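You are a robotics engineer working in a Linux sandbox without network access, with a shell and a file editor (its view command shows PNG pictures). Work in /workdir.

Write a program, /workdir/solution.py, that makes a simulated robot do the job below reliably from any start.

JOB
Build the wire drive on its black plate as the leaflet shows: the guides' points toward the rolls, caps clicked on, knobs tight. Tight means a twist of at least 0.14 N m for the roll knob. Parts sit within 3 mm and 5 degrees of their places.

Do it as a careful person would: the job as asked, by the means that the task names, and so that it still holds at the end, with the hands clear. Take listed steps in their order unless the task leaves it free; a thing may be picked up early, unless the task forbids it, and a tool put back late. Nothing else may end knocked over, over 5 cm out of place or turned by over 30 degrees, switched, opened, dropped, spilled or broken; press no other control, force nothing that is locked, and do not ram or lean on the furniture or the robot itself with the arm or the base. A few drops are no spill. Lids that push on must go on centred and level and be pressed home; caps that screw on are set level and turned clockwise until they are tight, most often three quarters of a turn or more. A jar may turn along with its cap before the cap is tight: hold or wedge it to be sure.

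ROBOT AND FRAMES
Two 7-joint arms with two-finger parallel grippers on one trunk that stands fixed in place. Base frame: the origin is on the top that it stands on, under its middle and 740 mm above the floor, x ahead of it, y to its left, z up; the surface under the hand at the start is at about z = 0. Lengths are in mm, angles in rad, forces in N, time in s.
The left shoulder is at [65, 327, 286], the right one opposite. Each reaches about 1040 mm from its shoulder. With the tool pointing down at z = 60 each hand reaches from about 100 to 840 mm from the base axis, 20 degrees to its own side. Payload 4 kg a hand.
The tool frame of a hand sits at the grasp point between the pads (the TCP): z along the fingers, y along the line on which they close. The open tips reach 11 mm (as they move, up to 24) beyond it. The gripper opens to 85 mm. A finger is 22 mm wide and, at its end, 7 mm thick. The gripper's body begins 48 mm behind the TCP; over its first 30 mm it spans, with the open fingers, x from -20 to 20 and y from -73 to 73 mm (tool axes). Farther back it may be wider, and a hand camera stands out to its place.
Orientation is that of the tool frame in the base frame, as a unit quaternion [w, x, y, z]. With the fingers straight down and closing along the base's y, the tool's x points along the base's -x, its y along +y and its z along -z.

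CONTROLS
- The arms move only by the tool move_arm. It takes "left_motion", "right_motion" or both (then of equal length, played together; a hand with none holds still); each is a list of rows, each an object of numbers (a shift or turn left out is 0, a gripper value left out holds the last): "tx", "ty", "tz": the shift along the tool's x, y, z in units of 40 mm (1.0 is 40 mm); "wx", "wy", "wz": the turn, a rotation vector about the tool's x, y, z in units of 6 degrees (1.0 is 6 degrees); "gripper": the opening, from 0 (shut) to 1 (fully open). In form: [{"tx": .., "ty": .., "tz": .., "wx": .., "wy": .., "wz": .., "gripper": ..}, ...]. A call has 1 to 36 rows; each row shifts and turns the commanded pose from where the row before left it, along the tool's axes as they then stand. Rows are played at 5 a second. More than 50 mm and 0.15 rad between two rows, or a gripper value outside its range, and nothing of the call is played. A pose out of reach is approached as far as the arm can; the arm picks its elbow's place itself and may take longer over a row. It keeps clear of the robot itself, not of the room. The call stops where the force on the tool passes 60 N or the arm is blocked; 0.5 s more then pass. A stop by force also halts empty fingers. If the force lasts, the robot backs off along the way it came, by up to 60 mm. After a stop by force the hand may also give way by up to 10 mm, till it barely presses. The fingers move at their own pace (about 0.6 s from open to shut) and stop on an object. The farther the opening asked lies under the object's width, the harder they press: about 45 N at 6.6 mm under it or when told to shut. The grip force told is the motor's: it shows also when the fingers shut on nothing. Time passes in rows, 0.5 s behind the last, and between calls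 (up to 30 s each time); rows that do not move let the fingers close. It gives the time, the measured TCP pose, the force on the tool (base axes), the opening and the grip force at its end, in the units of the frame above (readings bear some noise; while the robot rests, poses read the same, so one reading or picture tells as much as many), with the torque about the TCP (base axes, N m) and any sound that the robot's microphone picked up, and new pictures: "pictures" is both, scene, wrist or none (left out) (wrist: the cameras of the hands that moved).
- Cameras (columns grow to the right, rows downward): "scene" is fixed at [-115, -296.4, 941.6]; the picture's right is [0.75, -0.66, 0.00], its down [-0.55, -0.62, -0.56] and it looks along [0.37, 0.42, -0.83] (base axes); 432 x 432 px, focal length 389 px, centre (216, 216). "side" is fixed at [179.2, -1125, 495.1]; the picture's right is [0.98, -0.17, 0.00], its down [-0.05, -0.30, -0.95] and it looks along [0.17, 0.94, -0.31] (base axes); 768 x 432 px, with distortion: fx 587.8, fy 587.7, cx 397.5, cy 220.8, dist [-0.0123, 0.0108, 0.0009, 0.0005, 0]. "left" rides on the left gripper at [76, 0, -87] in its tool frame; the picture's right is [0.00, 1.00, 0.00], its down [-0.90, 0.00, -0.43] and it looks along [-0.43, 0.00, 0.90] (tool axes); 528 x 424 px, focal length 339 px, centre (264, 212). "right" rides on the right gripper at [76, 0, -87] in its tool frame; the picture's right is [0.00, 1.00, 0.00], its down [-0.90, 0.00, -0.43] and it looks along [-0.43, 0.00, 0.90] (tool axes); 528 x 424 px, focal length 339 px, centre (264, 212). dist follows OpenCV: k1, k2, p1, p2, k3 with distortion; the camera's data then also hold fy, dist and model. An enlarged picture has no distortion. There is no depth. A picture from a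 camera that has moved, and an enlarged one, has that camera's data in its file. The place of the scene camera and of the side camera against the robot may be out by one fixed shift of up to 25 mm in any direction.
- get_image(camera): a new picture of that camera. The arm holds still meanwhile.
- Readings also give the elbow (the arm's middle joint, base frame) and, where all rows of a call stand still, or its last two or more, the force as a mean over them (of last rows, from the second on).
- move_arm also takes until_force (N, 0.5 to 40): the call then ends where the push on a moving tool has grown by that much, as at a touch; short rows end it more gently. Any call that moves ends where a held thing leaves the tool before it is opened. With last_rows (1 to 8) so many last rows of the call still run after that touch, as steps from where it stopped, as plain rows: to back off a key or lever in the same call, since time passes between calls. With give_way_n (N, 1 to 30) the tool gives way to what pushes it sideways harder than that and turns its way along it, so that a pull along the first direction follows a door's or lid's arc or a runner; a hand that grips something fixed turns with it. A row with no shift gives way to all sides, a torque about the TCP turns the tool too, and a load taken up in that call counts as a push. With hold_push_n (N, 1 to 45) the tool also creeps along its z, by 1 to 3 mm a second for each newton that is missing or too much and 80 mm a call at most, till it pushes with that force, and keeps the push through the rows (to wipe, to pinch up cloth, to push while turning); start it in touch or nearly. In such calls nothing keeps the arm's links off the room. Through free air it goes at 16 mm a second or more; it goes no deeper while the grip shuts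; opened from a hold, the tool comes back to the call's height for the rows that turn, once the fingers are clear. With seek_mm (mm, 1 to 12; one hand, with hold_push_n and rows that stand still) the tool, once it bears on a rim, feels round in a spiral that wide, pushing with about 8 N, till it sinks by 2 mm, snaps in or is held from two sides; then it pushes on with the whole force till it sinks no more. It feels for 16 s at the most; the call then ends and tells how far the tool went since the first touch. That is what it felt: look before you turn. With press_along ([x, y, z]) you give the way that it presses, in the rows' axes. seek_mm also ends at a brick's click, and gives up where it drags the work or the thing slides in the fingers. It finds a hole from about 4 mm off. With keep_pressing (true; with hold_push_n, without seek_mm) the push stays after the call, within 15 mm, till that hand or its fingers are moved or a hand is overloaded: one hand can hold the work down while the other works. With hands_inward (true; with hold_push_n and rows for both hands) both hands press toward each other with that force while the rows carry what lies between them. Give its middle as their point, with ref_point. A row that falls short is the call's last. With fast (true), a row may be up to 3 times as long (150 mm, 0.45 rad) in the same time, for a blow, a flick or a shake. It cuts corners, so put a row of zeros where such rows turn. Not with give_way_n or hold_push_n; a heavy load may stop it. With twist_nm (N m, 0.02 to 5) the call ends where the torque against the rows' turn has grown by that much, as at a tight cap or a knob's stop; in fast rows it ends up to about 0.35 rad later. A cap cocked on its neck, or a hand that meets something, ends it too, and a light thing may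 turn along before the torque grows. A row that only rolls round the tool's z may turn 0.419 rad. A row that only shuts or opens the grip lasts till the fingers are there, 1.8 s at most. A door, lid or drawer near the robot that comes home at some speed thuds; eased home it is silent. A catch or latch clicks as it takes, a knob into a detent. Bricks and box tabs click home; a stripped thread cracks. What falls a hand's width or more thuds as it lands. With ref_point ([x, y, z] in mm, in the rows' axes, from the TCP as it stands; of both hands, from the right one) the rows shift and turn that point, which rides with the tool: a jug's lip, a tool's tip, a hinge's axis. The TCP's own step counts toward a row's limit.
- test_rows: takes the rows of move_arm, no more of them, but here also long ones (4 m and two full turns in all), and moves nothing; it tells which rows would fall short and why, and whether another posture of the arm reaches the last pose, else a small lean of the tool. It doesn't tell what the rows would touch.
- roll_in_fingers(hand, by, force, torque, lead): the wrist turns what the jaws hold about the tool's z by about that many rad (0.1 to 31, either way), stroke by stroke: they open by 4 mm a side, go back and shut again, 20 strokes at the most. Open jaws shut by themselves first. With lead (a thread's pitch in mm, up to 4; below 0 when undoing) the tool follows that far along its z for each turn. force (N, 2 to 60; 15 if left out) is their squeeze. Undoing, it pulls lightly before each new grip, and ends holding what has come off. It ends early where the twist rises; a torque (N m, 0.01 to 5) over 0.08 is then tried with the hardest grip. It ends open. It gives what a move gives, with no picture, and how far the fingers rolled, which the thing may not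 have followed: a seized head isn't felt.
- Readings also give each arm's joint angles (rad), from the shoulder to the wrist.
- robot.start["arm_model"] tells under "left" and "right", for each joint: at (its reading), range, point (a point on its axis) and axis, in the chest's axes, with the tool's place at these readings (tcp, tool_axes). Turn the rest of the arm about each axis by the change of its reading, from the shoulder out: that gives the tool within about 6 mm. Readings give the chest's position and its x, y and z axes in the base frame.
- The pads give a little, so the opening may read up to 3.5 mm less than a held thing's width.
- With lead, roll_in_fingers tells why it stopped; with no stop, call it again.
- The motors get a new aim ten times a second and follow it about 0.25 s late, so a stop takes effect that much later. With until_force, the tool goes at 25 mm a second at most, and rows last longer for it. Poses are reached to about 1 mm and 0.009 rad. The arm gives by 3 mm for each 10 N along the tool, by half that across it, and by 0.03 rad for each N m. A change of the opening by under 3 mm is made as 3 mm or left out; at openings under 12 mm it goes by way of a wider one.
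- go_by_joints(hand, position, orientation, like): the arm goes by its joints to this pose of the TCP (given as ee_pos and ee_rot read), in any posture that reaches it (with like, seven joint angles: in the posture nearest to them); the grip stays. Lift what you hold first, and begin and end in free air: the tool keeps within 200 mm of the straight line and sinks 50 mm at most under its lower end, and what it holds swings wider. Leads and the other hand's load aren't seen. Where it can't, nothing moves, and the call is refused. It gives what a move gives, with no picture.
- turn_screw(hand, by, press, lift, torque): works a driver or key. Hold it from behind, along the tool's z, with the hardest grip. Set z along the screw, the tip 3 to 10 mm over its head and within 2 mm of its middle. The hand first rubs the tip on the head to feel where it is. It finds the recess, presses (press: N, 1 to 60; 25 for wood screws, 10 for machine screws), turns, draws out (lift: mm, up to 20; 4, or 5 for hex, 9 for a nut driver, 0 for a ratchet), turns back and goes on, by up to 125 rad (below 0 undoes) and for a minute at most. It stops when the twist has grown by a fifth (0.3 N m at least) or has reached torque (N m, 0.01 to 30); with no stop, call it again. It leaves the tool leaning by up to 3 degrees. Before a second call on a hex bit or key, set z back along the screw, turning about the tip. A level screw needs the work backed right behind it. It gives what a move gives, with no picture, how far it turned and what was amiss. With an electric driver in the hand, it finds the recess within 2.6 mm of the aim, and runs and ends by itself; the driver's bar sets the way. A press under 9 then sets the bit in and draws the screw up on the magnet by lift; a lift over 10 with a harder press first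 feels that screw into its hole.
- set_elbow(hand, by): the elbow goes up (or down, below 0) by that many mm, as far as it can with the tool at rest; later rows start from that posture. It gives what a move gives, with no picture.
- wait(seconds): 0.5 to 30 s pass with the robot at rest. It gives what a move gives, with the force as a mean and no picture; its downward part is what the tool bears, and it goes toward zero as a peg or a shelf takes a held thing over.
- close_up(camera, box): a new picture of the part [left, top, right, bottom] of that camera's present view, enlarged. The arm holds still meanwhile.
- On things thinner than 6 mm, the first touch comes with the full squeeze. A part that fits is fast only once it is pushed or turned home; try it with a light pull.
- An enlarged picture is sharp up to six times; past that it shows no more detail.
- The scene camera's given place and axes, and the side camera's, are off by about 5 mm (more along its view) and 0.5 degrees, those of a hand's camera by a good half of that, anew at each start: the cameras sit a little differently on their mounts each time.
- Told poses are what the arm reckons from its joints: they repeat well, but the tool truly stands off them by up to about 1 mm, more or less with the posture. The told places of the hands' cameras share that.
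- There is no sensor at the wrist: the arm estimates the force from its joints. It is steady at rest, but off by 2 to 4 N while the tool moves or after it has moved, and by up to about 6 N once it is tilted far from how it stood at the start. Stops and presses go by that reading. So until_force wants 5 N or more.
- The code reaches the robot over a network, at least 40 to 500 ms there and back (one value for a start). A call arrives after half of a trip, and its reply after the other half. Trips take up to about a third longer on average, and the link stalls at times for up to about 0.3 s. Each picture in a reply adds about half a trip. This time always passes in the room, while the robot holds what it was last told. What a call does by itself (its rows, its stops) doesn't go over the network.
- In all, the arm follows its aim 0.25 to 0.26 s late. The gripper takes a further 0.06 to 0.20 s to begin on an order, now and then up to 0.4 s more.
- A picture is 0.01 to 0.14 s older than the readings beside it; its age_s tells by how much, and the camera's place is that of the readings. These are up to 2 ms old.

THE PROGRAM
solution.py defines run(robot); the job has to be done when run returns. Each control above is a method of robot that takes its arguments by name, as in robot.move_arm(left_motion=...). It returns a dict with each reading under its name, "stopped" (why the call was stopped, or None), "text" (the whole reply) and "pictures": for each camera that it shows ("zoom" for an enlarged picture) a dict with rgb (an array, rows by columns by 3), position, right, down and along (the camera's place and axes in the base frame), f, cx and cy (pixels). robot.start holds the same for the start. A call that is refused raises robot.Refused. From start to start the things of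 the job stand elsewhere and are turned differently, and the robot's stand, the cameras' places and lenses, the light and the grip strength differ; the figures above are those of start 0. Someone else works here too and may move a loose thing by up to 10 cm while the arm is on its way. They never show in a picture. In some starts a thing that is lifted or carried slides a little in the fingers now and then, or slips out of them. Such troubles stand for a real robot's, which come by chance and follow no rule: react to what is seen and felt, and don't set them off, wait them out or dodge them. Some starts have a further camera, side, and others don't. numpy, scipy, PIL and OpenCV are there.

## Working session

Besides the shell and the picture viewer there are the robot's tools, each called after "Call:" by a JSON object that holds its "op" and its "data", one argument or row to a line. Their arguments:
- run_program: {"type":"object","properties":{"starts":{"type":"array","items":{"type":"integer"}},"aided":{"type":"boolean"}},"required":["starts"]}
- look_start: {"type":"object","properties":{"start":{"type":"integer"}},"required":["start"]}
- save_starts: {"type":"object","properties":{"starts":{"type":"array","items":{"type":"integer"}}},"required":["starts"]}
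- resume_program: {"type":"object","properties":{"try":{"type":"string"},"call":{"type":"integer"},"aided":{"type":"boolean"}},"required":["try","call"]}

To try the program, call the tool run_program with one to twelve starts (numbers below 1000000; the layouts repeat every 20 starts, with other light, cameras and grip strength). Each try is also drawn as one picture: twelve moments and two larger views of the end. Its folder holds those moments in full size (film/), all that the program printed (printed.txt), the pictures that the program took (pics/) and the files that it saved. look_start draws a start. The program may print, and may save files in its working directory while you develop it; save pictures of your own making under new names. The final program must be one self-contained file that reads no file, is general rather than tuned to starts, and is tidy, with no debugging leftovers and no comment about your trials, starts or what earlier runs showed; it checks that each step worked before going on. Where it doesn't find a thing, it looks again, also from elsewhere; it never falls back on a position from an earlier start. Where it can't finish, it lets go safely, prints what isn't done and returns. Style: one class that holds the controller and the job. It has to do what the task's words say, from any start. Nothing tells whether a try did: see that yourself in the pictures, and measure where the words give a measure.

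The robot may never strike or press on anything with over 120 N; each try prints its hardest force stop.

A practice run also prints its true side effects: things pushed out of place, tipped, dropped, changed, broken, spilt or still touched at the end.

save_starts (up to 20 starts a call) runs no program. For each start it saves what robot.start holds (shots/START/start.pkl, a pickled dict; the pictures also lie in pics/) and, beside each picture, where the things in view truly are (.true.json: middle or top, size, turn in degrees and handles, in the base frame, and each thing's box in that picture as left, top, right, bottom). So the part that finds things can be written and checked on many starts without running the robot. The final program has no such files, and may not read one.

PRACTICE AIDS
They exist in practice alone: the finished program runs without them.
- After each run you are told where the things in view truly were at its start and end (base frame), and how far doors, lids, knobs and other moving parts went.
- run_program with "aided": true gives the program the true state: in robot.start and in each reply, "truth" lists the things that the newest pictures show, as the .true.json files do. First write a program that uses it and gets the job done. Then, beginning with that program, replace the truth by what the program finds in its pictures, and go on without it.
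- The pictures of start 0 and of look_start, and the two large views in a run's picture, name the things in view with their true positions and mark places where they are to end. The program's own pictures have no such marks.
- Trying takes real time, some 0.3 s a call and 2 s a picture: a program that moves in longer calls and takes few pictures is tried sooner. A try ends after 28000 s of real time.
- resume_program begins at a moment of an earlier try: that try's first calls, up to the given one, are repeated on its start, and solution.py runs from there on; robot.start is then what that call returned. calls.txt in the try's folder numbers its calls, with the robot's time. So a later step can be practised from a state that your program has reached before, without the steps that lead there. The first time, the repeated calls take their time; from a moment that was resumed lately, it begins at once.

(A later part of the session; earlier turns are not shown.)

```bash
cd /workdir; cat src/b_vision.py
```

```text
# ---------------------------------------------------------------- pictures

def camera_axes(picture):
    return Rotation.from_matrix(np.array([picture["right"], picture["down"], picture["along"]]).T).as_matrix()


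def project(view, points):
    local = (np.asarray(points, float) - view.origin) @ view.axes
    return view.centre + view.f * local[..., :2] / np.maximum(local[..., 2:], 1.0)


def cast(view, pixels, height):
    """Where the rays through these pixels meet the level plane at this height."""
    flat = (np.asarray(pixels, float) - view.centre) / view.f
    rays = np.concatenate([flat, np.ones(flat.shape[:-1] + (1,))], -1) @ view.axes.T
    return view.origin + rays * (height - view.origin[2]) / np.minimum(rays[..., 2:], -0.05)


def remounted(view, mount):
    """The view with its camera shifted (mm) and turned (rad) in its own axes."""
    return SimpleNamespace(**{**vars(view), "origin": view.origin + view.axes @ mount[:3],
                              "axes": view.axes @ Rotation.from_rotvec(mount[3:]).as_matrix()})


def lookup(image, pixels):
    """The image's values at these pixels, zero outside of it."""
    u, v = np.floor(pixels[..., 0]).astype(int), np.floor(pixels[..., 1]).astype(int)
    inside = (u >= 0) & (u < image.shape[1]) & (v >= 0) & (v < image.shape[0])
    values = image[np.where(inside, v, 0), np.where(inside, u, 0)]
    return values * (inside if image.ndim == 2 else inside[..., None])


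def shadow_of(view, *solids):
    """Mask of the pixels that convex solids, given by their corners, cover."""
    mask = np.zeros(view.rgb.shape[:2], np.uint8)
    for corners in solids:
        if ((corners - view.origin) @ view.axes[:, 2]).max() > 10:
            pixels = np.clip(project(view, corners) - 0.5, -3e4, 3e4)
            cv2.fillConvexPoly(mask, cv2.convexHull(np.round(pixels * 8).astype(np.int32)), 1, shift=3)
    return mask > 0


def grown(mask, pixels):
    size = 2 * max(1, int(round(pixels))) + 1
    return cv2.dilate(mask.astype(np.uint8), cv2.getStructuringElement(cv2.MORPH_ELLIPSE, (size, size))) > 0


def colour_masks(view):
    """Sorts the pixels by colour, against the table top's colour in this very picture."""
    log = np.log(cv2.GaussianBlur(view.rgb.astype(np.float32), (0, 0), 0.7) + 8)
    warm, tan, light = log[..., 0] - log[..., 1], log[..., 1] - log[..., 2], log.mean(2)
    table = (tan > 0.16) & (tan < 0.6) & (warm > -0.03) & (warm < 0.33) & (light > 4.1)
    if table.sum() < 500:
        table = np.ones_like(table)
    for spread in (0.15, 0.08):
        near = np.hypot(warm - np.median(warm[table]), tan - np.median(tan[table])) < spread
        table = table & near if (table & near).any() else table
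    warm, tan, light = (x - np.median(x[table]) for x in (warm, tan, light))
    golden = (abs(warm) < 0.28) & (tan > 0.11)
    masks = {
        "table": (np.hypot(warm, tan) < 0.095) & (light > -0.9),
        "green": (warm < -0.35) & (tan > -0.15),
        "blue": (warm < -0.12) & (tan < -0.42),
        "red": (warm > 0.35) & (tan < 0.05 + 0.25 * warm),
        "orange": (warm > 0.28) & (tan > 0.05 + 0.25 * warm),
        "yellow": golden & (tan > 0.42 - 0.35 * light),
        "brass": golden & (tan < 0.42 - 0.35 * light),
    }
    vivid = masks["green"] | masks["blue"] | masks["red"]
    halo = grown(cv2.morphologyEx(vivid.astype(np.uint8), cv2.MORPH_OPEN, np.ones((3, 3))), 2)
    grey = ((tan < -0.075) | (light < -0.9)) & (abs(warm + 0.07) < 0.25) & (tan < 0.25) & ~halo
    slope = np.linalg.norm([cv2.Sobel(log, -1, *order) / 8 for order in ((1, 0), (0, 1))], axis=(0, 3))
    return SimpleNamespace(light=light, slope=slope, grey=grey, **masks)


def blobs(mask):
    """The mask's patches, with their holes filled."""
    solid = ndimage.binary_fill_holes(cv2.morphologyEx(mask.astype(np.uint8), cv2.MORPH_CLOSE, np.ones((3, 3))))
    solid = cv2.morphologyEx(solid.astype(np.uint8), cv2.MORPH_OPEN, np.ones((3, 3)))
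    count, labels, stats, _ = cv2.connectedComponentsWithStats(solid, connectivity=4)
    return [labels == label for label in range(1, count) if stats[label, cv2.CC_STAT_AREA] > 40]


def middle_of(mask):
    moments = cv2.moments(mask.astype(np.uint8), True)
    return np.array([moments["m10"], moments["m01"]]) / max(moments["m00"], 1) + 0.5


def outline_of(view, name, foot):
    return shadow_of(view, *(cylinder_corners(foot, *cylinder) for cylinder in KINDS[name].body))


def match_part(view, blob, name):
    """Where a part of this kind would stand to give this patch, and how well it would (0 to 1)."""
    colours, middle = view.colours, middle_of(blob)
    foot = cast(view, middle, 0.4 * KINDS[name].body[-1][1]) * [1, 1, 0]
    scale = scale_at(view, foot)
    if view.origin[2] < 0.75 * np.linalg.norm((foot - view.origin)[:2]) or not 90 < blob.sum() / scale ** 2 < 4500:
        return foot, 0.0
    for _ in range(3):
        outline = outline_of(view, name, foot)
        seen = outline & ~view.hidden
        if not (blob & seen).any():
            return foot, 0.0
        foot = foot + cast(view, middle, 0) - cast(view, middle_of(seen), 0)
    rim = grown(outline, 9 * scale) & ~grown(outline, 3 * scale) & ~view.hidden
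    whole_border = grown(blob, 1) & grown(~blob, 1)
    border = whole_border & ~grown(view.hidden, 2)
    light = np.median(colours.light[blob & seen])
    shaded = {"knob": light < -0.6, "roll gear": light > -1.3, "middle guide": light > -0.5}.get(name, True)
    if not (shaded and rim.any() and border.any()) or np.percentile(colours.slope[border], 35) < 0.035:
        return foot, 0.0
    overlap = (blob & seen).sum() / (blob | seen).sum()
    around = (colours.table | colours.brass & ("guide" in name))[rim].mean()
    return foot, overlap * min(1.0, around / 0.7) * (border.sum() / whole_border.sum()) ** 0.5


def loose_parts(view):
    """The parts that stand on the table in a view: (kind, foot, score) for each."""
    found, best = [], []
    for colour in sorted({kind.colour for kind in KINDS.values()}):
        for blob in blobs(getattr(view.colours, colour) & ~view.hidden):
            found += [(name, *match_part(view, blob, name)) for name in KINDS if KINDS[name].colour == colour]
    for name, foot, score in sorted(found, key=lambda candidate: -candidate[2]):
        if score > 0.5 and all(np.linalg.norm(foot - other[1]) > 28 for other in best):
            best.append((name, foot, score))
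    return best


def find_plate(views):
    """The plate's rough frame, from its dark top and white arrow, or None."""
    step = 2.0
    xs, ys = np.arange(40, 720, step), np.arange(-480, 480, step)
    grid = np.stack([*np.meshgrid(xs, ys), np.full((len(ys), len(xs)), PLATE_TOP)], -1)
    dark, seen, light = (np.zeros(grid.shape[:2], np.float32) for _ in range(3))
    for view in views:
        pixels, free = project(view, grid), ~view.fingers
        dark += lookup(view.colours.grey & (view.colours.light < -0.25) & free, pixels)
        light += lookup(view.colours.light * free, pixels)
        seen += lookup(free, pixels)
    evidence, light = (2 * dark - seen) / np.maximum(seen, 1), light / np.maximum(seen, 1)
    local = np.stack(np.meshgrid(*[np.arange(-75, 76) * step] * 2), -1)
    best = (0.0, None)
    for yaw in range(0, 180, 2):
        outside = (abs(local @ turned("z", yaw)[:2, :2]) - [100, 70]).max(-1)
        inner, rim = outside < 0, (outside > 0) & (outside < 22)
        match = cv2.filter2D(evidence, -1, (inner / inner.sum() - rim / rim.sum()).astype(np.float32))
        row, column = np.unravel_index(match.argmax(), match.shape)
        if match[row, column] > best[0]:
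            best = (match[row, column], (xs[column], ys[row], yaw))
    if best[0] < 0.7:
        return None
    x, y, yaw = best[1]
    light = ndimage.maximum_filter(light, 5)
    arrow = np.array([(u, ARROW[0][1]) for u in range(44, 76, 2)])

    def arrow_light(angle):
        return lookup(light, (arrow @ turned("z", angle)[:2, :2].T + [x - xs[0], y - ys[0]]) / step + 0.5).mean()

    return np.array([x, y, PLATE_TOP, wrapped(max((yaw, yaw + 180), key=arrow_light))])


def find_leaflet(views, plate):
    """The leaflet's frame: origin in the middle of its lower edge, y away from its reader."""
    half, back, top = LEAFLET
    slope = np.array([0, back, top]) / np.hypot(back, top)
    paper = [(u, 0, 0) + slope * s for u in np.linspace(4 - half, half - 4, 30) for s in (3, 6)]
    paper += [(u * (half - 4), 0, 0) + slope * s for u in (-1, 1) for s in range(15, 200, 15)]
    table = [(u, -v, 0) for u in np.linspace(-half, half, 30) for v in (4, 9)]
    table += [(u * (half + 6), 0, 0) + slope * s for u in (-1, 1) for s in range(0, 50, 4)]
    maps = []
    for view in views:
        white = view.colours.grey & (view.colours.light > -0.3)
        contrast = (white.astype(np.float32) - view.colours.table) * ~view.fingers
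        maps.append(cv2.GaussianBlur(contrast, (0, 0), 1.5))
    points, signs = np.array(paper + table), np.r_[np.ones(len(paper)), -np.ones(len(table))]
    best = np.array([*placed(plate, [0, 165, 0])[:2], plate[3]])
    for steps, counts in (((7, 14, 2.5), (11, 7, 6)), ((2, 3, 0.6), (4, 5, 4))):
        shifts = np.array(list(itertools.product(*(np.arange(-n, n + 1) * s for s, n in zip(steps[:2], counts)))))
        options = []
        for yaw in best[2] + np.arange(-counts[2], counts[2] + 1) * steps[2]:
            spots = points @ turned("z", yaw).T + np.c_[best[:2] + shifts, np.zeros(len(shifts))][:, None]
            score = sum(lookup(m, project(view, spots)) @ signs for m, view in zip(maps, views))
            options.append((score.max(), *(best[:2] + shifts[score.argmax()]), yaw))
        best = np.array(max(options)[1:])
    return np.array([*best[:2], 0.0, best[2]])


# ------------------------------------------------- fitting edges to pictures
# An edge model takes the camera's place in the thing's own frame and gives
# points on the edges that show from there, with the edges' directions.

def line(start, end, count, trim=0.12):
    start, end = np.array(start, float), np.array(end, float)
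    points = start + np.linspace(trim, 1 - trim, count)[:, None] * (end - start)
    return points, np.tile(unit(end - start), (count, 1))


def polygon(corners, z, counts, trim=0.12):
    ends = zip(corners, [*corners[1:], corners[0]], itertools.cycle(counts))
    return [line((*a, z), (*b, z), count, trim) for a, b, count in ends]


def arc(radius, z, count, middle=0.0, span=360.0):
    angles = np.radians(middle + span * ((np.arange(count) + 0.5) / count - 0.5))
    c, s, zero = np.cos(angles), np.sin(angles), np.zeros(count)
    return np.c_[radius * c, radius * s, zero + z], np.c_[-s, c, zero]


def rounded(edge, radius, eye):
    """The outline of a rod of this radius round an edge that runs anticlockwise."""
    points, directions = edge
    return points + radius * unit(np.cross(directions, eye - points)), directions


def flanks(radius, low, high, eye, count):
    """The two straight sides of an upright cylinder."""
    spread = np.degrees(np.arccos(min(1.0, radius / max(np.linalg.norm(eye[:2]), 1e-6))))
    feet = [turned("z", heading(eye) + side * spread)[:, 0] * radius for side in (-1, 1)]
    return [line(foot + low * UP, foot + high * UP, count) for foot in feet]


def plate_edges(eye):
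    edges = polygon(ARROW, 0.3, (6, 2, 10, 2, 10, 2, 6), 0.25)
    corners = [(95.9, -65.9), (95.9, 65.9), (-95.9, 65.9), (-95.9, -65.9)]
    for points, directions in polygon(corners, -3.8, (22, 30), 0.04):
        facing = np.cross(directions[0], UP) @ (eye - points[0]) > 0
        edges.append(rounded((points - facing * 4.55 * UP, directions), 4.1, eye))
    return edges


def guide_edges(name, eye):
    a, b = KINDS[name].width / 2 + 0.8, KINDS[name].width / 2 - 0.2
    corners = [(a, -b), (a, b), (-a, b), (-a, -b)]
    edges = polygon(corners, 41.8, (12,))
    facing = [eye[0] > a, eye[1] > b, eye[0] < -a, eye[1] < -b]
    for k, corner in enumerate(corners):
        if facing[k] != facing[k - 1]:
            edges.append(line((*corner, 24), (*corner, 42), 8))
            edges.append(line((*corner, 0), (*corner, 12), 4))
    return edges


def nozzle_edges(name, eye):
    """The flanks of a guide's point, along +x, and of the thick fitting opposite."""
    face, edges = KINDS[name].width / 2 + 1, []
    for start, end, radii in ((face + 1, face + 5, (3.6, 3.6)), (face + 7, face + 16, (3.3, 1.4)),
                              (-face - 1, -face - 8, (5.5, 5.5))):
        if eye[0] * np.sign(start) > -25:
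            aside = unit(np.cross([1, 0, 0], eye - 17 * UP))
            edges += [line([start, 0, 17] + side * radii[0] * aside, [end, 0, 17] + side * radii[1] * aside, 8)
                      for side in (1, -1)]
    return edges


def part_edges(name, eye):
    near = heading(eye)
    if name == "drive gear":
        square = [(5.65, -5.65), (5.65, 5.65), (-5.65, 5.65), (-5.65, -5.65)]
        return polygon(square, 24, (14,)) + [arc(10.5, 23.7, 30)] + flanks(10.7, 12, 23, eye, 6)
    if name == "roll gear":
        return [arc(6.4, 23.8, 50), arc(10.5, 23.75, 40)] + flanks(10.7, 12, 23, eye, 6)
    if name.endswith("roll"):
        return [arc(20, 12.75, 60), arc(11.7, 12.75, 40), arc(20, 0.2, 20, near, 120)]
    if name == "cap":
        return [rounded(arc(11.3, 12.8, 44, near + 180, 190), 2.2, eye), arc(13.4, 0.1, 36, near, 150)]
    if name == "knob":
        return [arc(3.3, 27.8, 30), arc(12.1, 27.7, 50), arc(13.9, 0.1, 26, near, 140)]
    return guide_edges(name, eye)


def pose_axes(pose):
    """The axes of a thing's pose (x, y, z, yaw, tilt about x, tilt about y)."""
    return turned("x", pose[4]) @ turned("y", pose[5]) @ turned("z", pose[3])


def edge_points(view, model, pose):
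    edges = model((view.origin - pose[:3]) @ pose_axes(pose))
    return tuple(np.vstack(column) for column in zip(*edges))


def traced(view, edges, pose):
    """The pixels of a thing's edge points, and the edges' normals there."""
    axes = pose_axes(pose)
    pixels = project(view, edges[0] @ axes.T + pose[:3])
    along = unit(project(view, (edges[0] + 0.1 * edges[1]) @ axes.T + pose[:3]) - pixels)
    return pixels, np.c_[-along[:, 1], along[:, 0]]


def scale_at(view, point):
    """Pixels for each mm at this point."""
    return view.f / ((point[:3] - view.origin) @ view.axes[:, 2])


def smoothed(view, pixels):
    return cv2.GaussianBlur(np.log(view.rgb.astype(np.float32) + 14), (0, 0), max(pixels, 0.7))


def nearest_edges(image, pixels, normals, reach):
    """How far along each normal the clearest edge lies, and how clear it is."""
    offsets = np.linspace(-reach, reach, 41)
    samples = (pixels[:, None] + normals[:, None] * offsets[:, None] - 0.5).astype(np.float32)
    profile = cv2.remap(image, samples[..., 0], samples[..., 1], cv2.INTER_LINEAR, borderMode=cv2.BORDER_REPLICATE)
    gap = int(np.clip(round(10 / reach), 1, 5))
    slope = np.linalg.norm(profile[:, 2 * gap:] - profile[:, :-2 * gap], axis=2) / (gap * reach / 10)
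    offsets = offsets[gap:-gap]
    peak = (slope * np.exp(-0.5 * (offsets / reach) ** 2)).argmax(1)
    height = slope[np.arange(len(peak)), peak]
    crest = np.maximum(slope - 0.8 * height[:, None], 0) * (abs(offsets - offsets[peak, None]) < 0.4 * reach)
    inside = ((pixels > 3) & (pixels < np.array(image.shape[1::-1]) - 3)).all(1)
    height = height * inside * (peak > 0) * (peak < len(offsets) - 1)
    return (crest * offsets).sum(1) / (crest.sum(1) + 1e-9), height


def fit_edges(views, model, guess, spread, reaches, blur):
    """Fits a thing's pose to its edges in the views.

    guess and spread hold the pose's six numbers and may go on with six for the
    camera's mount; a spread of zero holds a number fixed. Gives the numbers and the
    share of the edge points in sight that the pictures bear out.
    """
    guess, spread = (np.r_[x, np.zeros(12 - len(x))] for x in (guess, spread))
    free, state = np.flatnonzero(spread), guess.copy()
    images = [smoothed(view, blur * scale_at(view, guess)) for view in views]

    def misfit(numbers, matches):
        return np.concatenate([((traced(remounted(view, numbers[6:]), edges, numbers)[0] - found) * normals).sum(1)
                               / scale for view, edges, found, normals, scale in matches])

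    for reach in reaches:
        matches, weights, in_sight = [], [], 0
        for view, image in zip(views, images):
            seen_from, scale = remounted(view, state[6:]), scale_at(view, state)
            edges = edge_points(seen_from, model, state)
            pixels, normals = traced(seen_from, edges, state)
            offsets, clear = nearest_edges(image, pixels, normals, max(reach * scale, 2.0))
            visible = lookup(~view.fingers, pixels)
            in_sight += visible.sum()
            clear = clear * max(1.0, blur * scale) * visible
            matches.append((view, edges, pixels + normals * offsets[:, None], normals, scale))
            weights.append(np.where(clear > 0.025, clear / (clear + 0.05), 0))
        weights, noise = np.concatenate(weights), reach / 4
        for _ in range(3):
            errors = misfit(state, matches)
            slopes = np.stack([(misfit(state + np.eye(12)[k] * spread[k] * 1e-3, matches) - errors) * 1e3
                               for k in free], 1)
            trust = weights / (1 + (errors / noise) ** 2) / (4 * noise) ** 2
            pull = slopes.T @ (trust * errors) + (state - guess)[free] / spread[free]
            state[free] -= spread[free] * np.linalg.solve(slopes.T * trust @ slopes + np.eye(len(free)), pull)
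    borne_out = (abs(misfit(state, matches)) < 0.45) & (weights > 0)
    return state, borne_out.sum() / max(in_sight, 0.3 * len(weights))


def search_edges(view, model, guess, reach, yaws):
    """The level shift, within reach, and the yaw that lay a thing's edges best on the picture."""
    scale = scale_at(view, guess)
    image = smoothed(view, 0.45 * scale)
    dx, dy = (cv2.Sobel(image, -1, *order) * scale / 8 for order in ((1, 0), (0, 1)))
    tensor = np.stack([(dx * dx).sum(2), (dx * dy).sum(2), (dy * dy).sum(2)], -1)
    steps = np.arange(-reach, reach + 0.1, 0.6)
    shifts = np.array([(x, y, 0) for x in steps for y in steps])
    best = (-1.0, guess)
    for yaw in yaws:
        pose = np.r_[guess[:3], yaw, guess[4:]]
        edges = edge_points(view, model, pose)
        normals = traced(view, edges, pose)[1]
        values = lookup(tensor, project(view, edges[0] @ pose_axes(pose).T + pose[:3] + shifts[:, None]))
        across = np.maximum((values * np.c_[normals[:, 0] ** 2, 2 * normals.prod(1), normals[:, 1] ** 2]).sum(-1), 0)
        along = np.maximum(values[..., 0] + values[..., 2] - across, 0)
        strength = np.maximum(np.sqrt(across) - np.sqrt(along), 0)
        scores = (strength / (strength + 0.15)).mean(1)
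        if scores.max() > best[0]:
            best = (scores.max(), pose + np.r_[shifts[scores.argmax()], 0, 0, 0])
    return best[1]


def measure_standing(view, name, foot):
    """The pose of a part that stands near this spot, and the share of its edges that show."""
    period = {"drive gear": 90}.get(name, 180 if "guide" in name else 0)
    model = partial(part_edges, name)
    guess = search_edges(view, model, np.r_[foot, 0, 0, 0], 7.2, range(0, period + 1, 6))
    pose, share = fit_edges([view], model, guess, [2, 2, 0.7, 5 if period else 0], (1.5, 0.9, 0.6), 0.15)
    if name in ("inlet guide", "outlet guide"):
        pose[3] = search_edges(view, partial(nozzle_edges, name), pose[:6], 0, (pose[3], pose[3] + 180))[3]
    return pose[:6], share
```

```bash
cd /workdir; cat src/c_job.py
```

```text
# ------------------------------------------------------------------ the job

class WireDriveBuilder:
    """The robot, what is known of the table, and the steps of the job.

    A step that fails raises RuntimeError with the reason.
    """

    def __init__(self, robot):
        self.robot = robot
        self.reading = robot.start
        self.plate = self.leaflet = None  # frames (x, y, z, yaw)
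        self.loose = []                   # the parts seen on the table
        self.duds = []                    # the spots where a closer look found no part
        self.built = []                   # the places that are filled
        self.hand = None                  # the hand at work; the other one is parked
        self.hold = None
        self.mount = {hand: np.zeros(6) for hand in SIDES}
        self.camera = {}                  # each hand camera's axes in the tool's frame
        self.lever = {}                   # and its place from the TCP, in its own axes
        for hand in SIDES:
            picture, (at, axes) = robot.start["pictures"][hand], self.tool(hand)
            self.camera[hand] = axes.T @ camera_axes(picture)
            self.lever[hand] = (picture["position"] - at) @ camera_axes(picture)

    # ---- readings

    def tool(self, hand=None):
        at, rotation = (self.reading[f"{hand or self.hand}_ee_{key}"] for key in ("pos", "rot"))
        return np.array(at, float), Rotation.from_quat(np.roll(rotation, -1)).as_matrix()

    def pose(self):
        at, axes = self.tool()
        yaw = heading(axes[:, 1]) - 90
        pose = Pose(at, yaw, heading((turned("z", -yaw) @ -axes[:, 2])[[2, 0]]))
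        winding = 180 - np.degrees(self.reading[self.hand + "_joint angles"][6])
        wound = heading(wrist_of(self.hand, pose)) + SIDES[self.hand] * winding
        return pose._replace(yaw=wound + wrapped(yaw - wound))

    def opening(self):
        return self.reading[self.hand + "_width"]

    # ---- room to move

    def distances(self, points, skip=None):
        """How far each point is from the nearest thing on the table."""
        posts = list(ROBOT_FEET)
        for part in self.loose:
            kind = KINDS[part.name]
            if part is not skip:
                posts += [(*part.foot[:2], *c) for c in kind.body + (((kind.reach, 23),) if "guide" in part.name else ())]
        for place in PLACES:
            x, y, z = placed(self.plate, place[2:5])
            if place in self.built:
                posts += [(x, y, radius, z + top) for radius, top in KINDS[place.kind].body]
            elif "gear" in place.kind:
                posts.append((x, y, 6, PLATE_TOP + place.entry))
        posts = np.array(posts, float)
        aside = [np.hypot(points[:, :1] - posts[:, 0], points[:, 1:2] - posts[:, 1]) - posts[:, 2]]
        above = [points[:, 2:] - posts[:, 3]]
        local = (points - self.plate[:3]) @ turned("z", self.plate[3])
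        for low, high in PLATE_BOXES:
            aside.append(np.maximum(low - local, local - high)[:, :2].max(1, keepdims=True))
            above.append(local[:, 2:] - high[2])
        half, back, top = LEAFLET
        x, y, z = ((points - self.leaflet[:3]) @ turned("z", self.leaflet[3])).T[..., None]
        aside.append(np.maximum(abs(x) - half, y - 1.45 * back) - 3)
        above.append(np.maximum((z * back - y * top) / np.hypot(back, top), z - top) - 3)
        aside, above = np.hstack(aside), np.hstack(above)
        outside = np.hypot(np.maximum(aside, 0), np.maximum(above, 0))
        return (outside + np.minimum(np.maximum(aside, above), 0)).min(1)

    def room(self, poses, opening, skip=None, laden=False):
        """The least gap that the hand, and if laden its part, leaves at any of these poses."""
        balls = hand_balls(opening)
        if laden:
            reach = KINDS[self.hold.name].reach
            up = tool_axes(0, self.hold.lean)[2]
            rim = cylinder_corners(np.zeros(3), reach - 5, 0)[::2] @ tool_axes(0, self.hold.lean)
            balls = np.vstack([balls, np.c_[self.hold.foot + rim + 5 * up, np.full(len(rim), 5)]])
        centres = np.vstack([pose.at + balls[:, :3] @ tool_axes(pose.yaw, pose.lean).T for pose in poses])
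        behind_leaflet = self.leaflet[0] + 1.6 * LEAFLET[1] - centres[:, 0]
        gaps = np.min([self.distances(centres, skip), centres[:, 2] + 12, behind_leaflet], axis=0)
        return (gaps - np.tile(balls[:, 3], len(poses))).min()

    # ---- moving

    def rows(self, path):
        at, axes = self.tool()
        rows = []
        for pose in path:
            goal = tool_axes(pose.yaw, pose.lean)
            step = np.r_[(pose.at - at) @ axes / 40, Rotation.from_matrix(axes.T @ goal).as_rotvec(degrees=True) / 6]
            rows.append(dict(zip(("tx", "ty", "tz", "wx", "wy", "wz"), step.tolist())))
            at, axes = pose.at, goal
        return rows

    def play(self, rows, **options):
        self.reading = self.robot.move_arm(**{self.hand + "_motion": rows}, **options)

    def follow(self, path, **options):
        """Plays a path and lets the arm settle; tells whether it got to the end."""
        for first in range(0, len(path), 34):
            self.play(self.rows(path[first:first + 34]) + [{"tz": 0}] * 2, **options)
            if self.reading["stopped"] or "out of reach" in self.reading["text"]:
                break
        return not self.reading["stopped"] and np.linalg.norm(self.tool()[0] - path[-1].at) < 8

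    def glide(self, goal, **options):
        return self.follow(in_steps([self.pose(), goal]), **options)

    def set_opening(self, width):
        self.play([{"gripper": float(np.clip(width / 85, 0, 1))}])

    def swing(self, goal):
        """Goes by the joints, high over the table, and arrives with the elbow up."""
        if self.pose().at[2] < HIGH - 20:
            self.glide(lifted(self.hand, self.pose(), HIGH))
        goal, side = lifted(self.hand, goal, HIGH), SIDES[self.hand]
        azimuth = heading(wrist_of(self.hand, goal))
        like = np.radians([-side * azimuth, 10, 0, 95, 0, 75, 180 - side * (goal.yaw - azimuth)])
        orientation = np.roll(Rotation.from_matrix(tool_axes(goal.yaw, goal.lean)).as_quat(), 1)
        try:
            self.reading = self.robot.go_by_joints(hand=self.hand, position=goal.at.tolist(),
                                                   orientation=orientation.tolist(), like=like.tolist())
        except self.robot.Refused:
            self.follow(route(self.hand, self.pose(), goal, HIGH))

    def way_to(self, goal):
        """The lowest route to the goal that keeps clear of things."""
        start = self.pose()
        room = partial(self.room, opening=self.opening(), laden=self.hold is not None)
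        wanted = min(15, room([start]) - 1, room([goal]) - 1)
        routes = [route(self.hand, start, goal, height) for height in (0, 130, 165, 210, 270, HIGH)]
        return max(routes, key=lambda path: min(wanted, room(in_between([start, *path]))))

    def travel(self, goal):
        """Takes the hand through free air to the goal; tells whether it got there."""
        across = turned("z", heading(wrist_of(self.hand, self.pose())))[:, 1]
        if self.pose().at[2] > HIGH - 20:
            self.swing(goal)
        elif abs(across @ (self.reading[self.hand + "_elbow"] - SHOULDER[self.hand])) > 90:
            self.reading = self.robot.set_elbow(hand=self.hand, by=200)
        if self.follow(self.way_to(goal)):
            return True
        if self.reading["stopped"]:
            return False
        self.swing(goal)
        return self.follow(self.way_to(goal))

    def park(self):
        self.swing(Pose(np.array([250.0, 540.0 * SIDES[self.hand], HIGH]), 180.0 * SIDES[self.hand], 0.0))

    def use(self, hand):
        if hand != self.hand:
            self.park()
            self.hand = hand

    # ---- looking

    def view_of(self, picture):
        at, tool = self.tool()
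        axes = camera_axes(picture)
        view = SimpleNamespace(rgb=picture["rgb"], origin=at + axes @ self.lever[self.hand], axes=axes,
                               f=picture["f"], centre=np.array([picture["cx"], picture["cy"]], float))
        view = remounted(view, self.mount[self.hand])
        view.fingers = shadow_of(view, *(solid @ tool.T + at for solid in finger_solids(self.opening())))
        return view

    def look(self):
        """A picture of the hand's camera; what it shows goes into the list of loose parts."""
        view = self.view_of(self.robot.get_image(camera=self.hand)["pictures"][self.hand])
        view.fingers = grown(view.fingers, 2 if self.mount[self.hand].any() else 14)
        if self.hold:
            at, axes = self.tool()
            kind = KINDS[self.hold.name]
            corners = cylinder_corners(-3 * UP, kind.reach + 3, kind.body[-1][1] + 6) @ tool_axes(0, self.hold.lean)
            view.fingers |= shadow_of(view, (corners + self.hold.foot) @ axes.T + at)
        view.colours = colour_masks(view)
        if self.leaflet is not None:
            self.take_stock(view)
        return view

    def zoom(self, view, point, span):
        """An enlarged picture, about span mm high, round this point of the present view."""
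        size = np.array(view.rgb.shape[1::-1], float)
        half = size / np.clip(size[1] / (span * scale_at(view, point)), 1.2, 6) / 2
        middle = np.clip(project(view, point), half, size - half)
        box = np.r_[middle - half, middle + half].tolist()
        return self.view_of(self.robot.close_up(camera=self.hand, box=box)["pictures"]["zoom"])

    def view_pose(self, point, distance, yaw, lean):
        """The hand's pose that has this point straight ahead of its camera."""
        ahead = self.camera[self.hand] @ (self.lever[self.hand] + [0, 0, distance])
        return Pose(point - tool_axes(yaw, lean) @ ahead, yaw, lean)

    def take_stock(self, view):
        half, back, top = LEAFLET
        solids = [placed(self.plate, box_corners(*box)) for box in PLATE_BOXES]
        solids += [cylinder_corners(placed(self.plate, place[2:5]), KINDS[place.kind].reach, KINDS[place.kind].body[-1][1])
                   for place in self.built]
        solids.append(placed(self.leaflet, [(x, *yz) for x in (-half, half) for yz in ((0, 0), (back, top), (1.4 * back, 0))]))
        solids += [cylinder_corners(np.array([x, y, 0]), radius, min(top, view.origin[2] - 40))
                   for x, y, radius, top in ROBOT_FEET]
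        view.hidden = view.fingers | grown(shadow_of(view, *solids), 2)
        view.hidden[[0, -1]] = view.hidden[:, [0, -1]] = True
        for part in list(self.loose):
            seen = outline_of(view, part.name, part.foot) & ~view.hidden
            if seen.sum() > 300 * scale_at(view, part.foot) ** 2 > 0 and view.colours.table[seen].mean() > 0.8:
                self.forget(part)
        for name, foot, score in loose_parts(view):
            misled = score < 0.75 and any(np.linalg.norm(foot - spot) < 25 for spot in self.duds)
            if misled or not (-30 < foot[0] < 730 and abs(foot[1]) < 630):
                continue
            error = 0.012 * np.linalg.norm(foot - view.origin) / score ** 3
            part = next((p for p in self.loose if np.linalg.norm(p.foot - foot) < 28), None)
            if part is None:
                part = SimpleNamespace(votes=Counter(), foot=foot, error=error, yaw=None)
                self.loose.append(part)
            elif error < part.error or np.linalg.norm(part.foot - foot) > error + part.error + 4:
                part.foot, part.error = foot, error
            part.votes[name] += 1 / error
            part.name = part.votes.most_common(1)[0][0]

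    def forget(self, part):
        self.loose = [other for other in self.loose if other is not part]

    def scan(self, x, y, yaw):
        """A picture from high above this spot."""
        self.swing(self.view_pose(np.array([x, y, 0.0]), 460, yaw, 25))
        self.play([{"gripper": 1}] * 2)
        return self.look()

    def survey(self):
        """Finds the plate, the leaflet and the parts, and learns how the cameras sit."""
        for self.hand in SIDES:
            self.glide(raised(self.pose(), 70))
            self.park()
        views = {hand: [] for hand in SIDES}
        for spots in SCANS:
            for hand, side in reversed(SIDES.items()):
                self.use(hand)
                views[hand] += [self.scan(x, side * y, side * yaw) for x, y, yaw in spots]
            self.plate = find_plate(sum(views.values(), []))
            if self.plate is not None:
                break
        else:
            raise RuntimeError("the plate is nowhere to be seen")
        self.leaflet = find_leaflet(sum(views.values(), []), self.plate)
        for hand in SIDES:
            self.use(hand)
            self.calibrate()
        self.loose = []
        for hand in SIDES:
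            for view in views[hand]:
                self.take_stock(remounted(view, self.mount[hand]))

    def calibrate(self):
        """Sees the plate from all sides, which tells its place apart from the camera's mount."""
        views = []
        for yaw in yaws_for(self.hand, self.plate[:3], 90, self.plate[3] + 45)[::SIDES[self.hand]]:
            aside = 40 if len(views) % 2 else -40
            pose = Pose(self.plate[:3] + turned("z", yaw) @ [12, aside, 160], yaw, 0.0)
            if ease(self.hand, pose) > 0 and self.travel(pose):
                self.reading = self.robot.wait(seconds=0.5)
                views.append(self.look())
        if len(views) < 2:
            raise RuntimeError(f"the {self.hand} hand can't get round the plate")
        spread = [10, 10, 0, 5, 0, 0, 3, 3, 3, 0.01, 0.01, 0.01]
        state, share = fit_edges(views, plate_edges, self.plate, spread, (9, 6, 4, 2.5, 1.5, 1), 0.2)
        if share < 0.45:
            raise RuntimeError("the plate doesn't look as it should")
        self.plate, self.mount[self.hand] = state[:4], state[6:]

    # ---- picking up

    def grips(self, part, hands=SIDES):
        """The ways to grip a part, as (merit, hand, pose, width)."""
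        kind, options = KINDS[part.name], []
        square = "guide" in part.name and part.yaw is not None
        for hand, lean in itertools.product(hands, (0, 12, 22, 30, 38)):
            for yaw in yaws_for(hand, part.foot, 90, part.yaw) if square else yaws_for(hand, part.foot, 15):
                pose = grip_pose(part.name, part.foot, yaw, lean)
                width = kind.width + (2 if square and abs(wrapped(yaw - part.yaw, 180)) > 45 else 0)
                slack = min(ease(hand, pose), ease(hand, raised(pose, HOVER)))
                if slack > 0:
                    room = self.room([raised(pose, z) for z in (0, 15, 35, HOVER)], width + 10, part)
                    merit = 4 * min(room, 2) + min(room, 9) + min(slack, 60) / 15 - (8 + lean / 5 if lean else 0)
                    merit -= np.linalg.norm(wrist_of(hand, pose)[:2]) / 400 + (hand != self.hand)
                    if hand == self.hand:
                        merit -= min(abs(yaw - self.pose().yaw), 60) / 60
                    if room > -1:
                        options.append((merit, hand, pose, width))
        return options

    def inspect(self, part):
        """Measures the part under the hand; tells whether it is what it was taken for."""
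        view = self.look()
        close = self.zoom(view, part.foot + KINDS[part.name].body[-1][1] / 2 * UP, 2 * KINDS[part.name].reach + 22)
        alike = [name for name in KINDS if KINDS[name].colour == KINDS[part.name].colour]
        share, name, pose = max(((share, name, pose) for name in alike
                                 for pose, share in [measure_standing(close, name, part.foot)]), key=lambda r: r[0])
        self.loose = [other for other in self.loose if np.linalg.norm(other.foot - part.foot) > 28]
        if share < 0.62:
            self.duds.append(part.foot)
            return False
        part.name, part.votes, part.error = name, Counter({name: 10}), 0.5
        part.foot, part.yaw = pose[:3] * [1, 1, 0], pose[3]
        self.loose.append(part)
        return True

    def best_grip(self, name):
        """The best grip on a part of this kind, or else on one that may have been mistaken for another."""
        named = [part for part in self.loose if part.name == name]
        alike = [part for part in self.loose if part.yaw is None and KINDS[part.name].colour == KINDS[name].colour]
        for parts in (named, alike):
            options = [(merit - part.error / 10, *grip, part) for part in parts for merit, *grip in self.grips(part)]
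            if options:
                return max(options, key=lambda option: option[0])
        return None

    def pick(self, name):
        """Takes a part of this kind from the table."""
        _, hand, pose, width, part = self.best_grip(name) or self.search(name)
        self.use(hand)
        self.set_opening(width + 10)
        if not self.travel(raised(pose, HOVER)):
            self.forget(part)
            raise RuntimeError(f"the hand can't get to the {name}")
        if not self.inspect(part) or part.name != name:
            raise RuntimeError(f"the {name} isn't where it was seen")
        _, _, pose, width = max(self.grips(part, [hand]), key=lambda option: option[0], default=[None] * 4)
        if pose is None or not self.grip(part, pose, width):
            raise RuntimeError(f"the fingers missed the {name}")

    def grip(self, part, pose, width):
        if abs(self.opening() - width - 10) > 3:
            self.set_opening(width + 10)
        if not self.travel(raised(pose, HOVER)):
            return False
        self.glide(raised(pose, 30))
        if self.glide(pose, until_force=12):
            self.set_opening(0)
            if -3.5 < self.opening() - width < 2.5:
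                at, axes = self.tool()
                foot = (part.foot - at) @ axes * [1, 0, 1]
                self.hold = Hold(part.name, foot, self.pose().lean, part.yaw - pose.yaw, self.opening())
                self.forget(part)
        if not self.hold:
            self.set_opening(width + 10)
        self.glide(raised(pose, HOVER))
        return self.hold is not None

    def look_round(self):
        """Looks over the table round the hand, from as high as it comes on the spot."""
        at = self.pose().at
        poses = [self.view_pose(at * [1, 1, 0], 340, yaw, 25) for yaw in yaws_for(self.hand, at, 30)]
        poses = [pose for pose in poses if ease(self.hand, pose) > 20 and self.room([pose], self.opening()) > 25]
        if poses and self.travel(min(poses, key=lambda pose: abs(pose.yaw - self.pose().yaw))):
            self.look()

    def search(self, name):
        """Looks over the table again until a part of this kind can be gripped."""
        for spots, hand in itertools.product(SCANS, sorted(SIDES, key=lambda hand: hand != self.hand)):
            for x, y, yaw in spots:
                self.use(hand)
                self.scan(x, SIDES[hand] * y, SIDES[hand] * yaw)
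                if grip := self.best_grip(name):
                    return grip
        raise LookupError(f"no {name} is to be seen within reach")

    # ---- carrying

    def check_hold(self):
        if self.opening() < self.hold.width - 4:
            name, self.hold = self.hold.name, None
            raise RuntimeError(f"the {name} slipped out of the fingers")

    def carry(self, goal):
        arrived = self.travel(goal)
        self.check_hold()
        if not arrived:
            raise RuntimeError(f"the hand can't get there with the {self.hold.name}")

    def measure_hold(self, view):
        """Finds where the part sits in the fingers now."""
        hold, (at, axes), now = self.hold, self.tool(), self.pose()
        kind, model = KINDS[hold.name], partial(part_edges, hold.name)
        tilt = Rotation.from_matrix(turned("z", now.yaw) @ turned("y", now.lean - hold.lean) @ turned("z", hold.twist))
        about_x, about_y, yaw = tilt.as_euler("XYZ", degrees=True)
        guess = np.r_[at + axes @ hold.foot, yaw, about_x, about_y]
        close = self.zoom(view, guess[:3] + kind.body[-1][1] * 0.6 * UP, 2 * kind.body[-1][0] + 22)
        close.fingers[:] = False
        keyed = hold.name == "drive gear" or "guide" in hold.name
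        guess = search_edges(close, model, guess, 3.6, [yaw + turn for turn in ((-6, 0, 6) if keyed else (0,))])
        pose, share = fit_edges([close], model, guess, [2, 2, 2, 4 if keyed else 0, 1, 1], (1.5, 0.9, 0.6, 0.6), 0.15)
        if share < 0.4:
            raise RuntimeError(f"the {hold.name} doesn't show in the fingers as it should")
        own = axes.T @ pose_axes(pose)
        lean = heading([-own[2, 2], own[0, 2]])
        twist = heading(tool_axes(0, lean) @ own[:, 0])
        self.hold = hold._replace(foot=(pose[:3] - at) @ axes, lean=lean, twist=twist)

    def release(self):
        self.set_opening(self.hold.width + 8)
        self.hold = None

    def free_spot(self):
        """The nearest pose that stands the held part where an upright hand can take it again."""
        hold, now = self.hold, self.pose()
        spots = np.array([(x, y, 0.0) for x in range(140, 540, 20) for y in range(-480, 500, 20)])
        spots = spots[self.distances(spots + 5 * UP) > KINDS[hold.name].reach + 28]
        for spot in sorted(spots, key=lambda spot: np.linalg.norm(spot - now.at)):
            if 290 < np.linalg.norm((spot - SHOULDER[self.hand])[:2]) < 600 and self.distances(spot[None] + 100 * UP) > 75:
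                for yaw in sorted(yaws_for(self.hand, spot, 30), key=lambda yaw: abs(yaw - now.yaw)):
                    pose = carry_pose(hold, spot, yaw)
                    if ease(self.hand, pose) > 25 and self.room([pose, raised(pose, HOVER)], hold.width + 8) > 8:
                        return spot, pose
        raise RuntimeError(f"there is no free spot for the {hold.name}")

    def put_down(self):
        """Stands the held part on the table."""
        spot, pose = self.free_spot()
        self.carry(raised(pose, HOVER))
        self.measure_hold(self.look())
        spot, pose = self.free_spot()
        self.carry(raised(pose, HOVER))
        self.glide(raised(pose, 14))
        self.glide(raised(pose, -3), until_force=6)
        name = self.hold.name
        self.release()
        self.loose.append(SimpleNamespace(name=name, votes=Counter({name: 1}), foot=spot, error=3.0, yaw=None))
        self.glide(raised(pose, HOVER))

    # ---- fitting

    def seats(self, place):
        """The hand's poses that have the held part home in its place, the best one first."""
        foot = placed(self.plate, place[2:5])
        step = {"drive gear": 90, "inlet guide": 360, "middle guide": 180, "outlet guide": 360}.get(place.kind)
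        first = self.plate[3] + (place.facing - self.hold.twist if step else 0)
        options = []
        for yaw in yaws_for(self.hand, foot, step or 15, first):
            pose = carry_pose(self.hold, foot, yaw)
            slack = min(ease(self.hand, pose), ease(self.hand, raised(pose, HOVER)))
            room = self.room([raised(pose, z) for z in (0, 10, 25)], self.hold.width + 8)
            if slack > 0 and room > 0:
                options.append((min(room, 5) + min(slack, 80) / 20 - abs(yaw - self.pose().yaw) / 150, pose))
        return [pose for _, pose in sorted(options, key=lambda option: -option[0])]

    def locate_plate(self, view):
        """The plate's frame as this very view has it."""
        state, share = fit_edges([view], plate_edges, self.plate, [1, 1, 0, 0.3], (2, 1.2, 0.9), 0.2)
        return state[:4] if share > 0.35 else self.plate

    def fit(self, place):
        """Puts the held part into its place."""
        seats = self.seats(place)
        if not seats:
            raise RuntimeError(f"the hand can't reach the place of the {place.name}")
        self.carry(raised(seats[0], 58 - place.z))
        view = self.look()
        self.measure_hold(view)
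        plate = self.locate_plate(view)
        home = carry_pose(self.hold, placed(plate, place[2:5]), seats[0].yaw)
        if place.kind == "drive gear" or "guide" in place.kind:
            turn = wrapped(plate[3] + place.facing - self.hold.twist - home.yaw, 90)
            home = carry_pose(self.hold, placed(plate, place[2:5]), home.yaw + turn)
        for gap in (9, 4):
            self.glide(raised(home, place.entry - place.z + gap))
        self.check_hold()
        self.glide(raised(home, -1), until_force=8)
        if place.kind == "knob":
            self.screw_down(home)
        else:
            self.push_home(home, place)
        self.built.append(place)
        self.glide(raised(self.pose(), 62 - place.z))

    def push_home(self, home, place):
        self.play([{"tz": 0}] * 8, hold_push_n=25 if place.kind == "cap" else 12)
        if self.pose().at[2] > home.at[2] + 2:
            self.play([{"tz": 0}] * 4, hold_push_n=15, seek_mm=4)
        if self.pose().at[2] > home.at[2] + 2:
            raise RuntimeError(f"the {place.name} doesn't go home")
        self.release()

    def screw_down(self, home):
        self.play([{"tz": 0}] * 4, hold_push_n=6)
        self.hold = None
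        for _ in range(3):
            self.reading = self.robot.roll_in_fingers(hand=self.hand, by=25, force=15, torque=0.22, lead=1.0)
            if self.reading["stopped"]:
                return

    def install(self, place):
        """Fetches and fits one part, starting over where something goes wrong."""
        for _ in range(8):
            try:
                self.pick(place.kind)
                if abs(self.hold.lean) > 6:
                    self.put_down()
                    continue
                return self.fit(place)
            except RuntimeError as trouble:
                print(f"Starting over with the {place.name}: {trouble}.")
                self.recover()
        raise LookupError(f"the {place.name} can't be fitted")

    def recover(self):
        if self.hold:
            self.glide(lifted(self.hand, self.pose(), 150))
            self.put_down()
        else:
            self.look_round()

    def build(self):
        try:
            self.survey()
            for place in PLACES:
                self.install(place)
        except (RuntimeError, LookupError, self.robot.Refused) as trouble:
            print(f"Stopped: {trouble}.")
            print("Not fitted:", ", ".join(place.name for place in PLACES if place not in self.built))
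        self.park()


def run(robot):
    WireDriveBuilder(robot).build()
```

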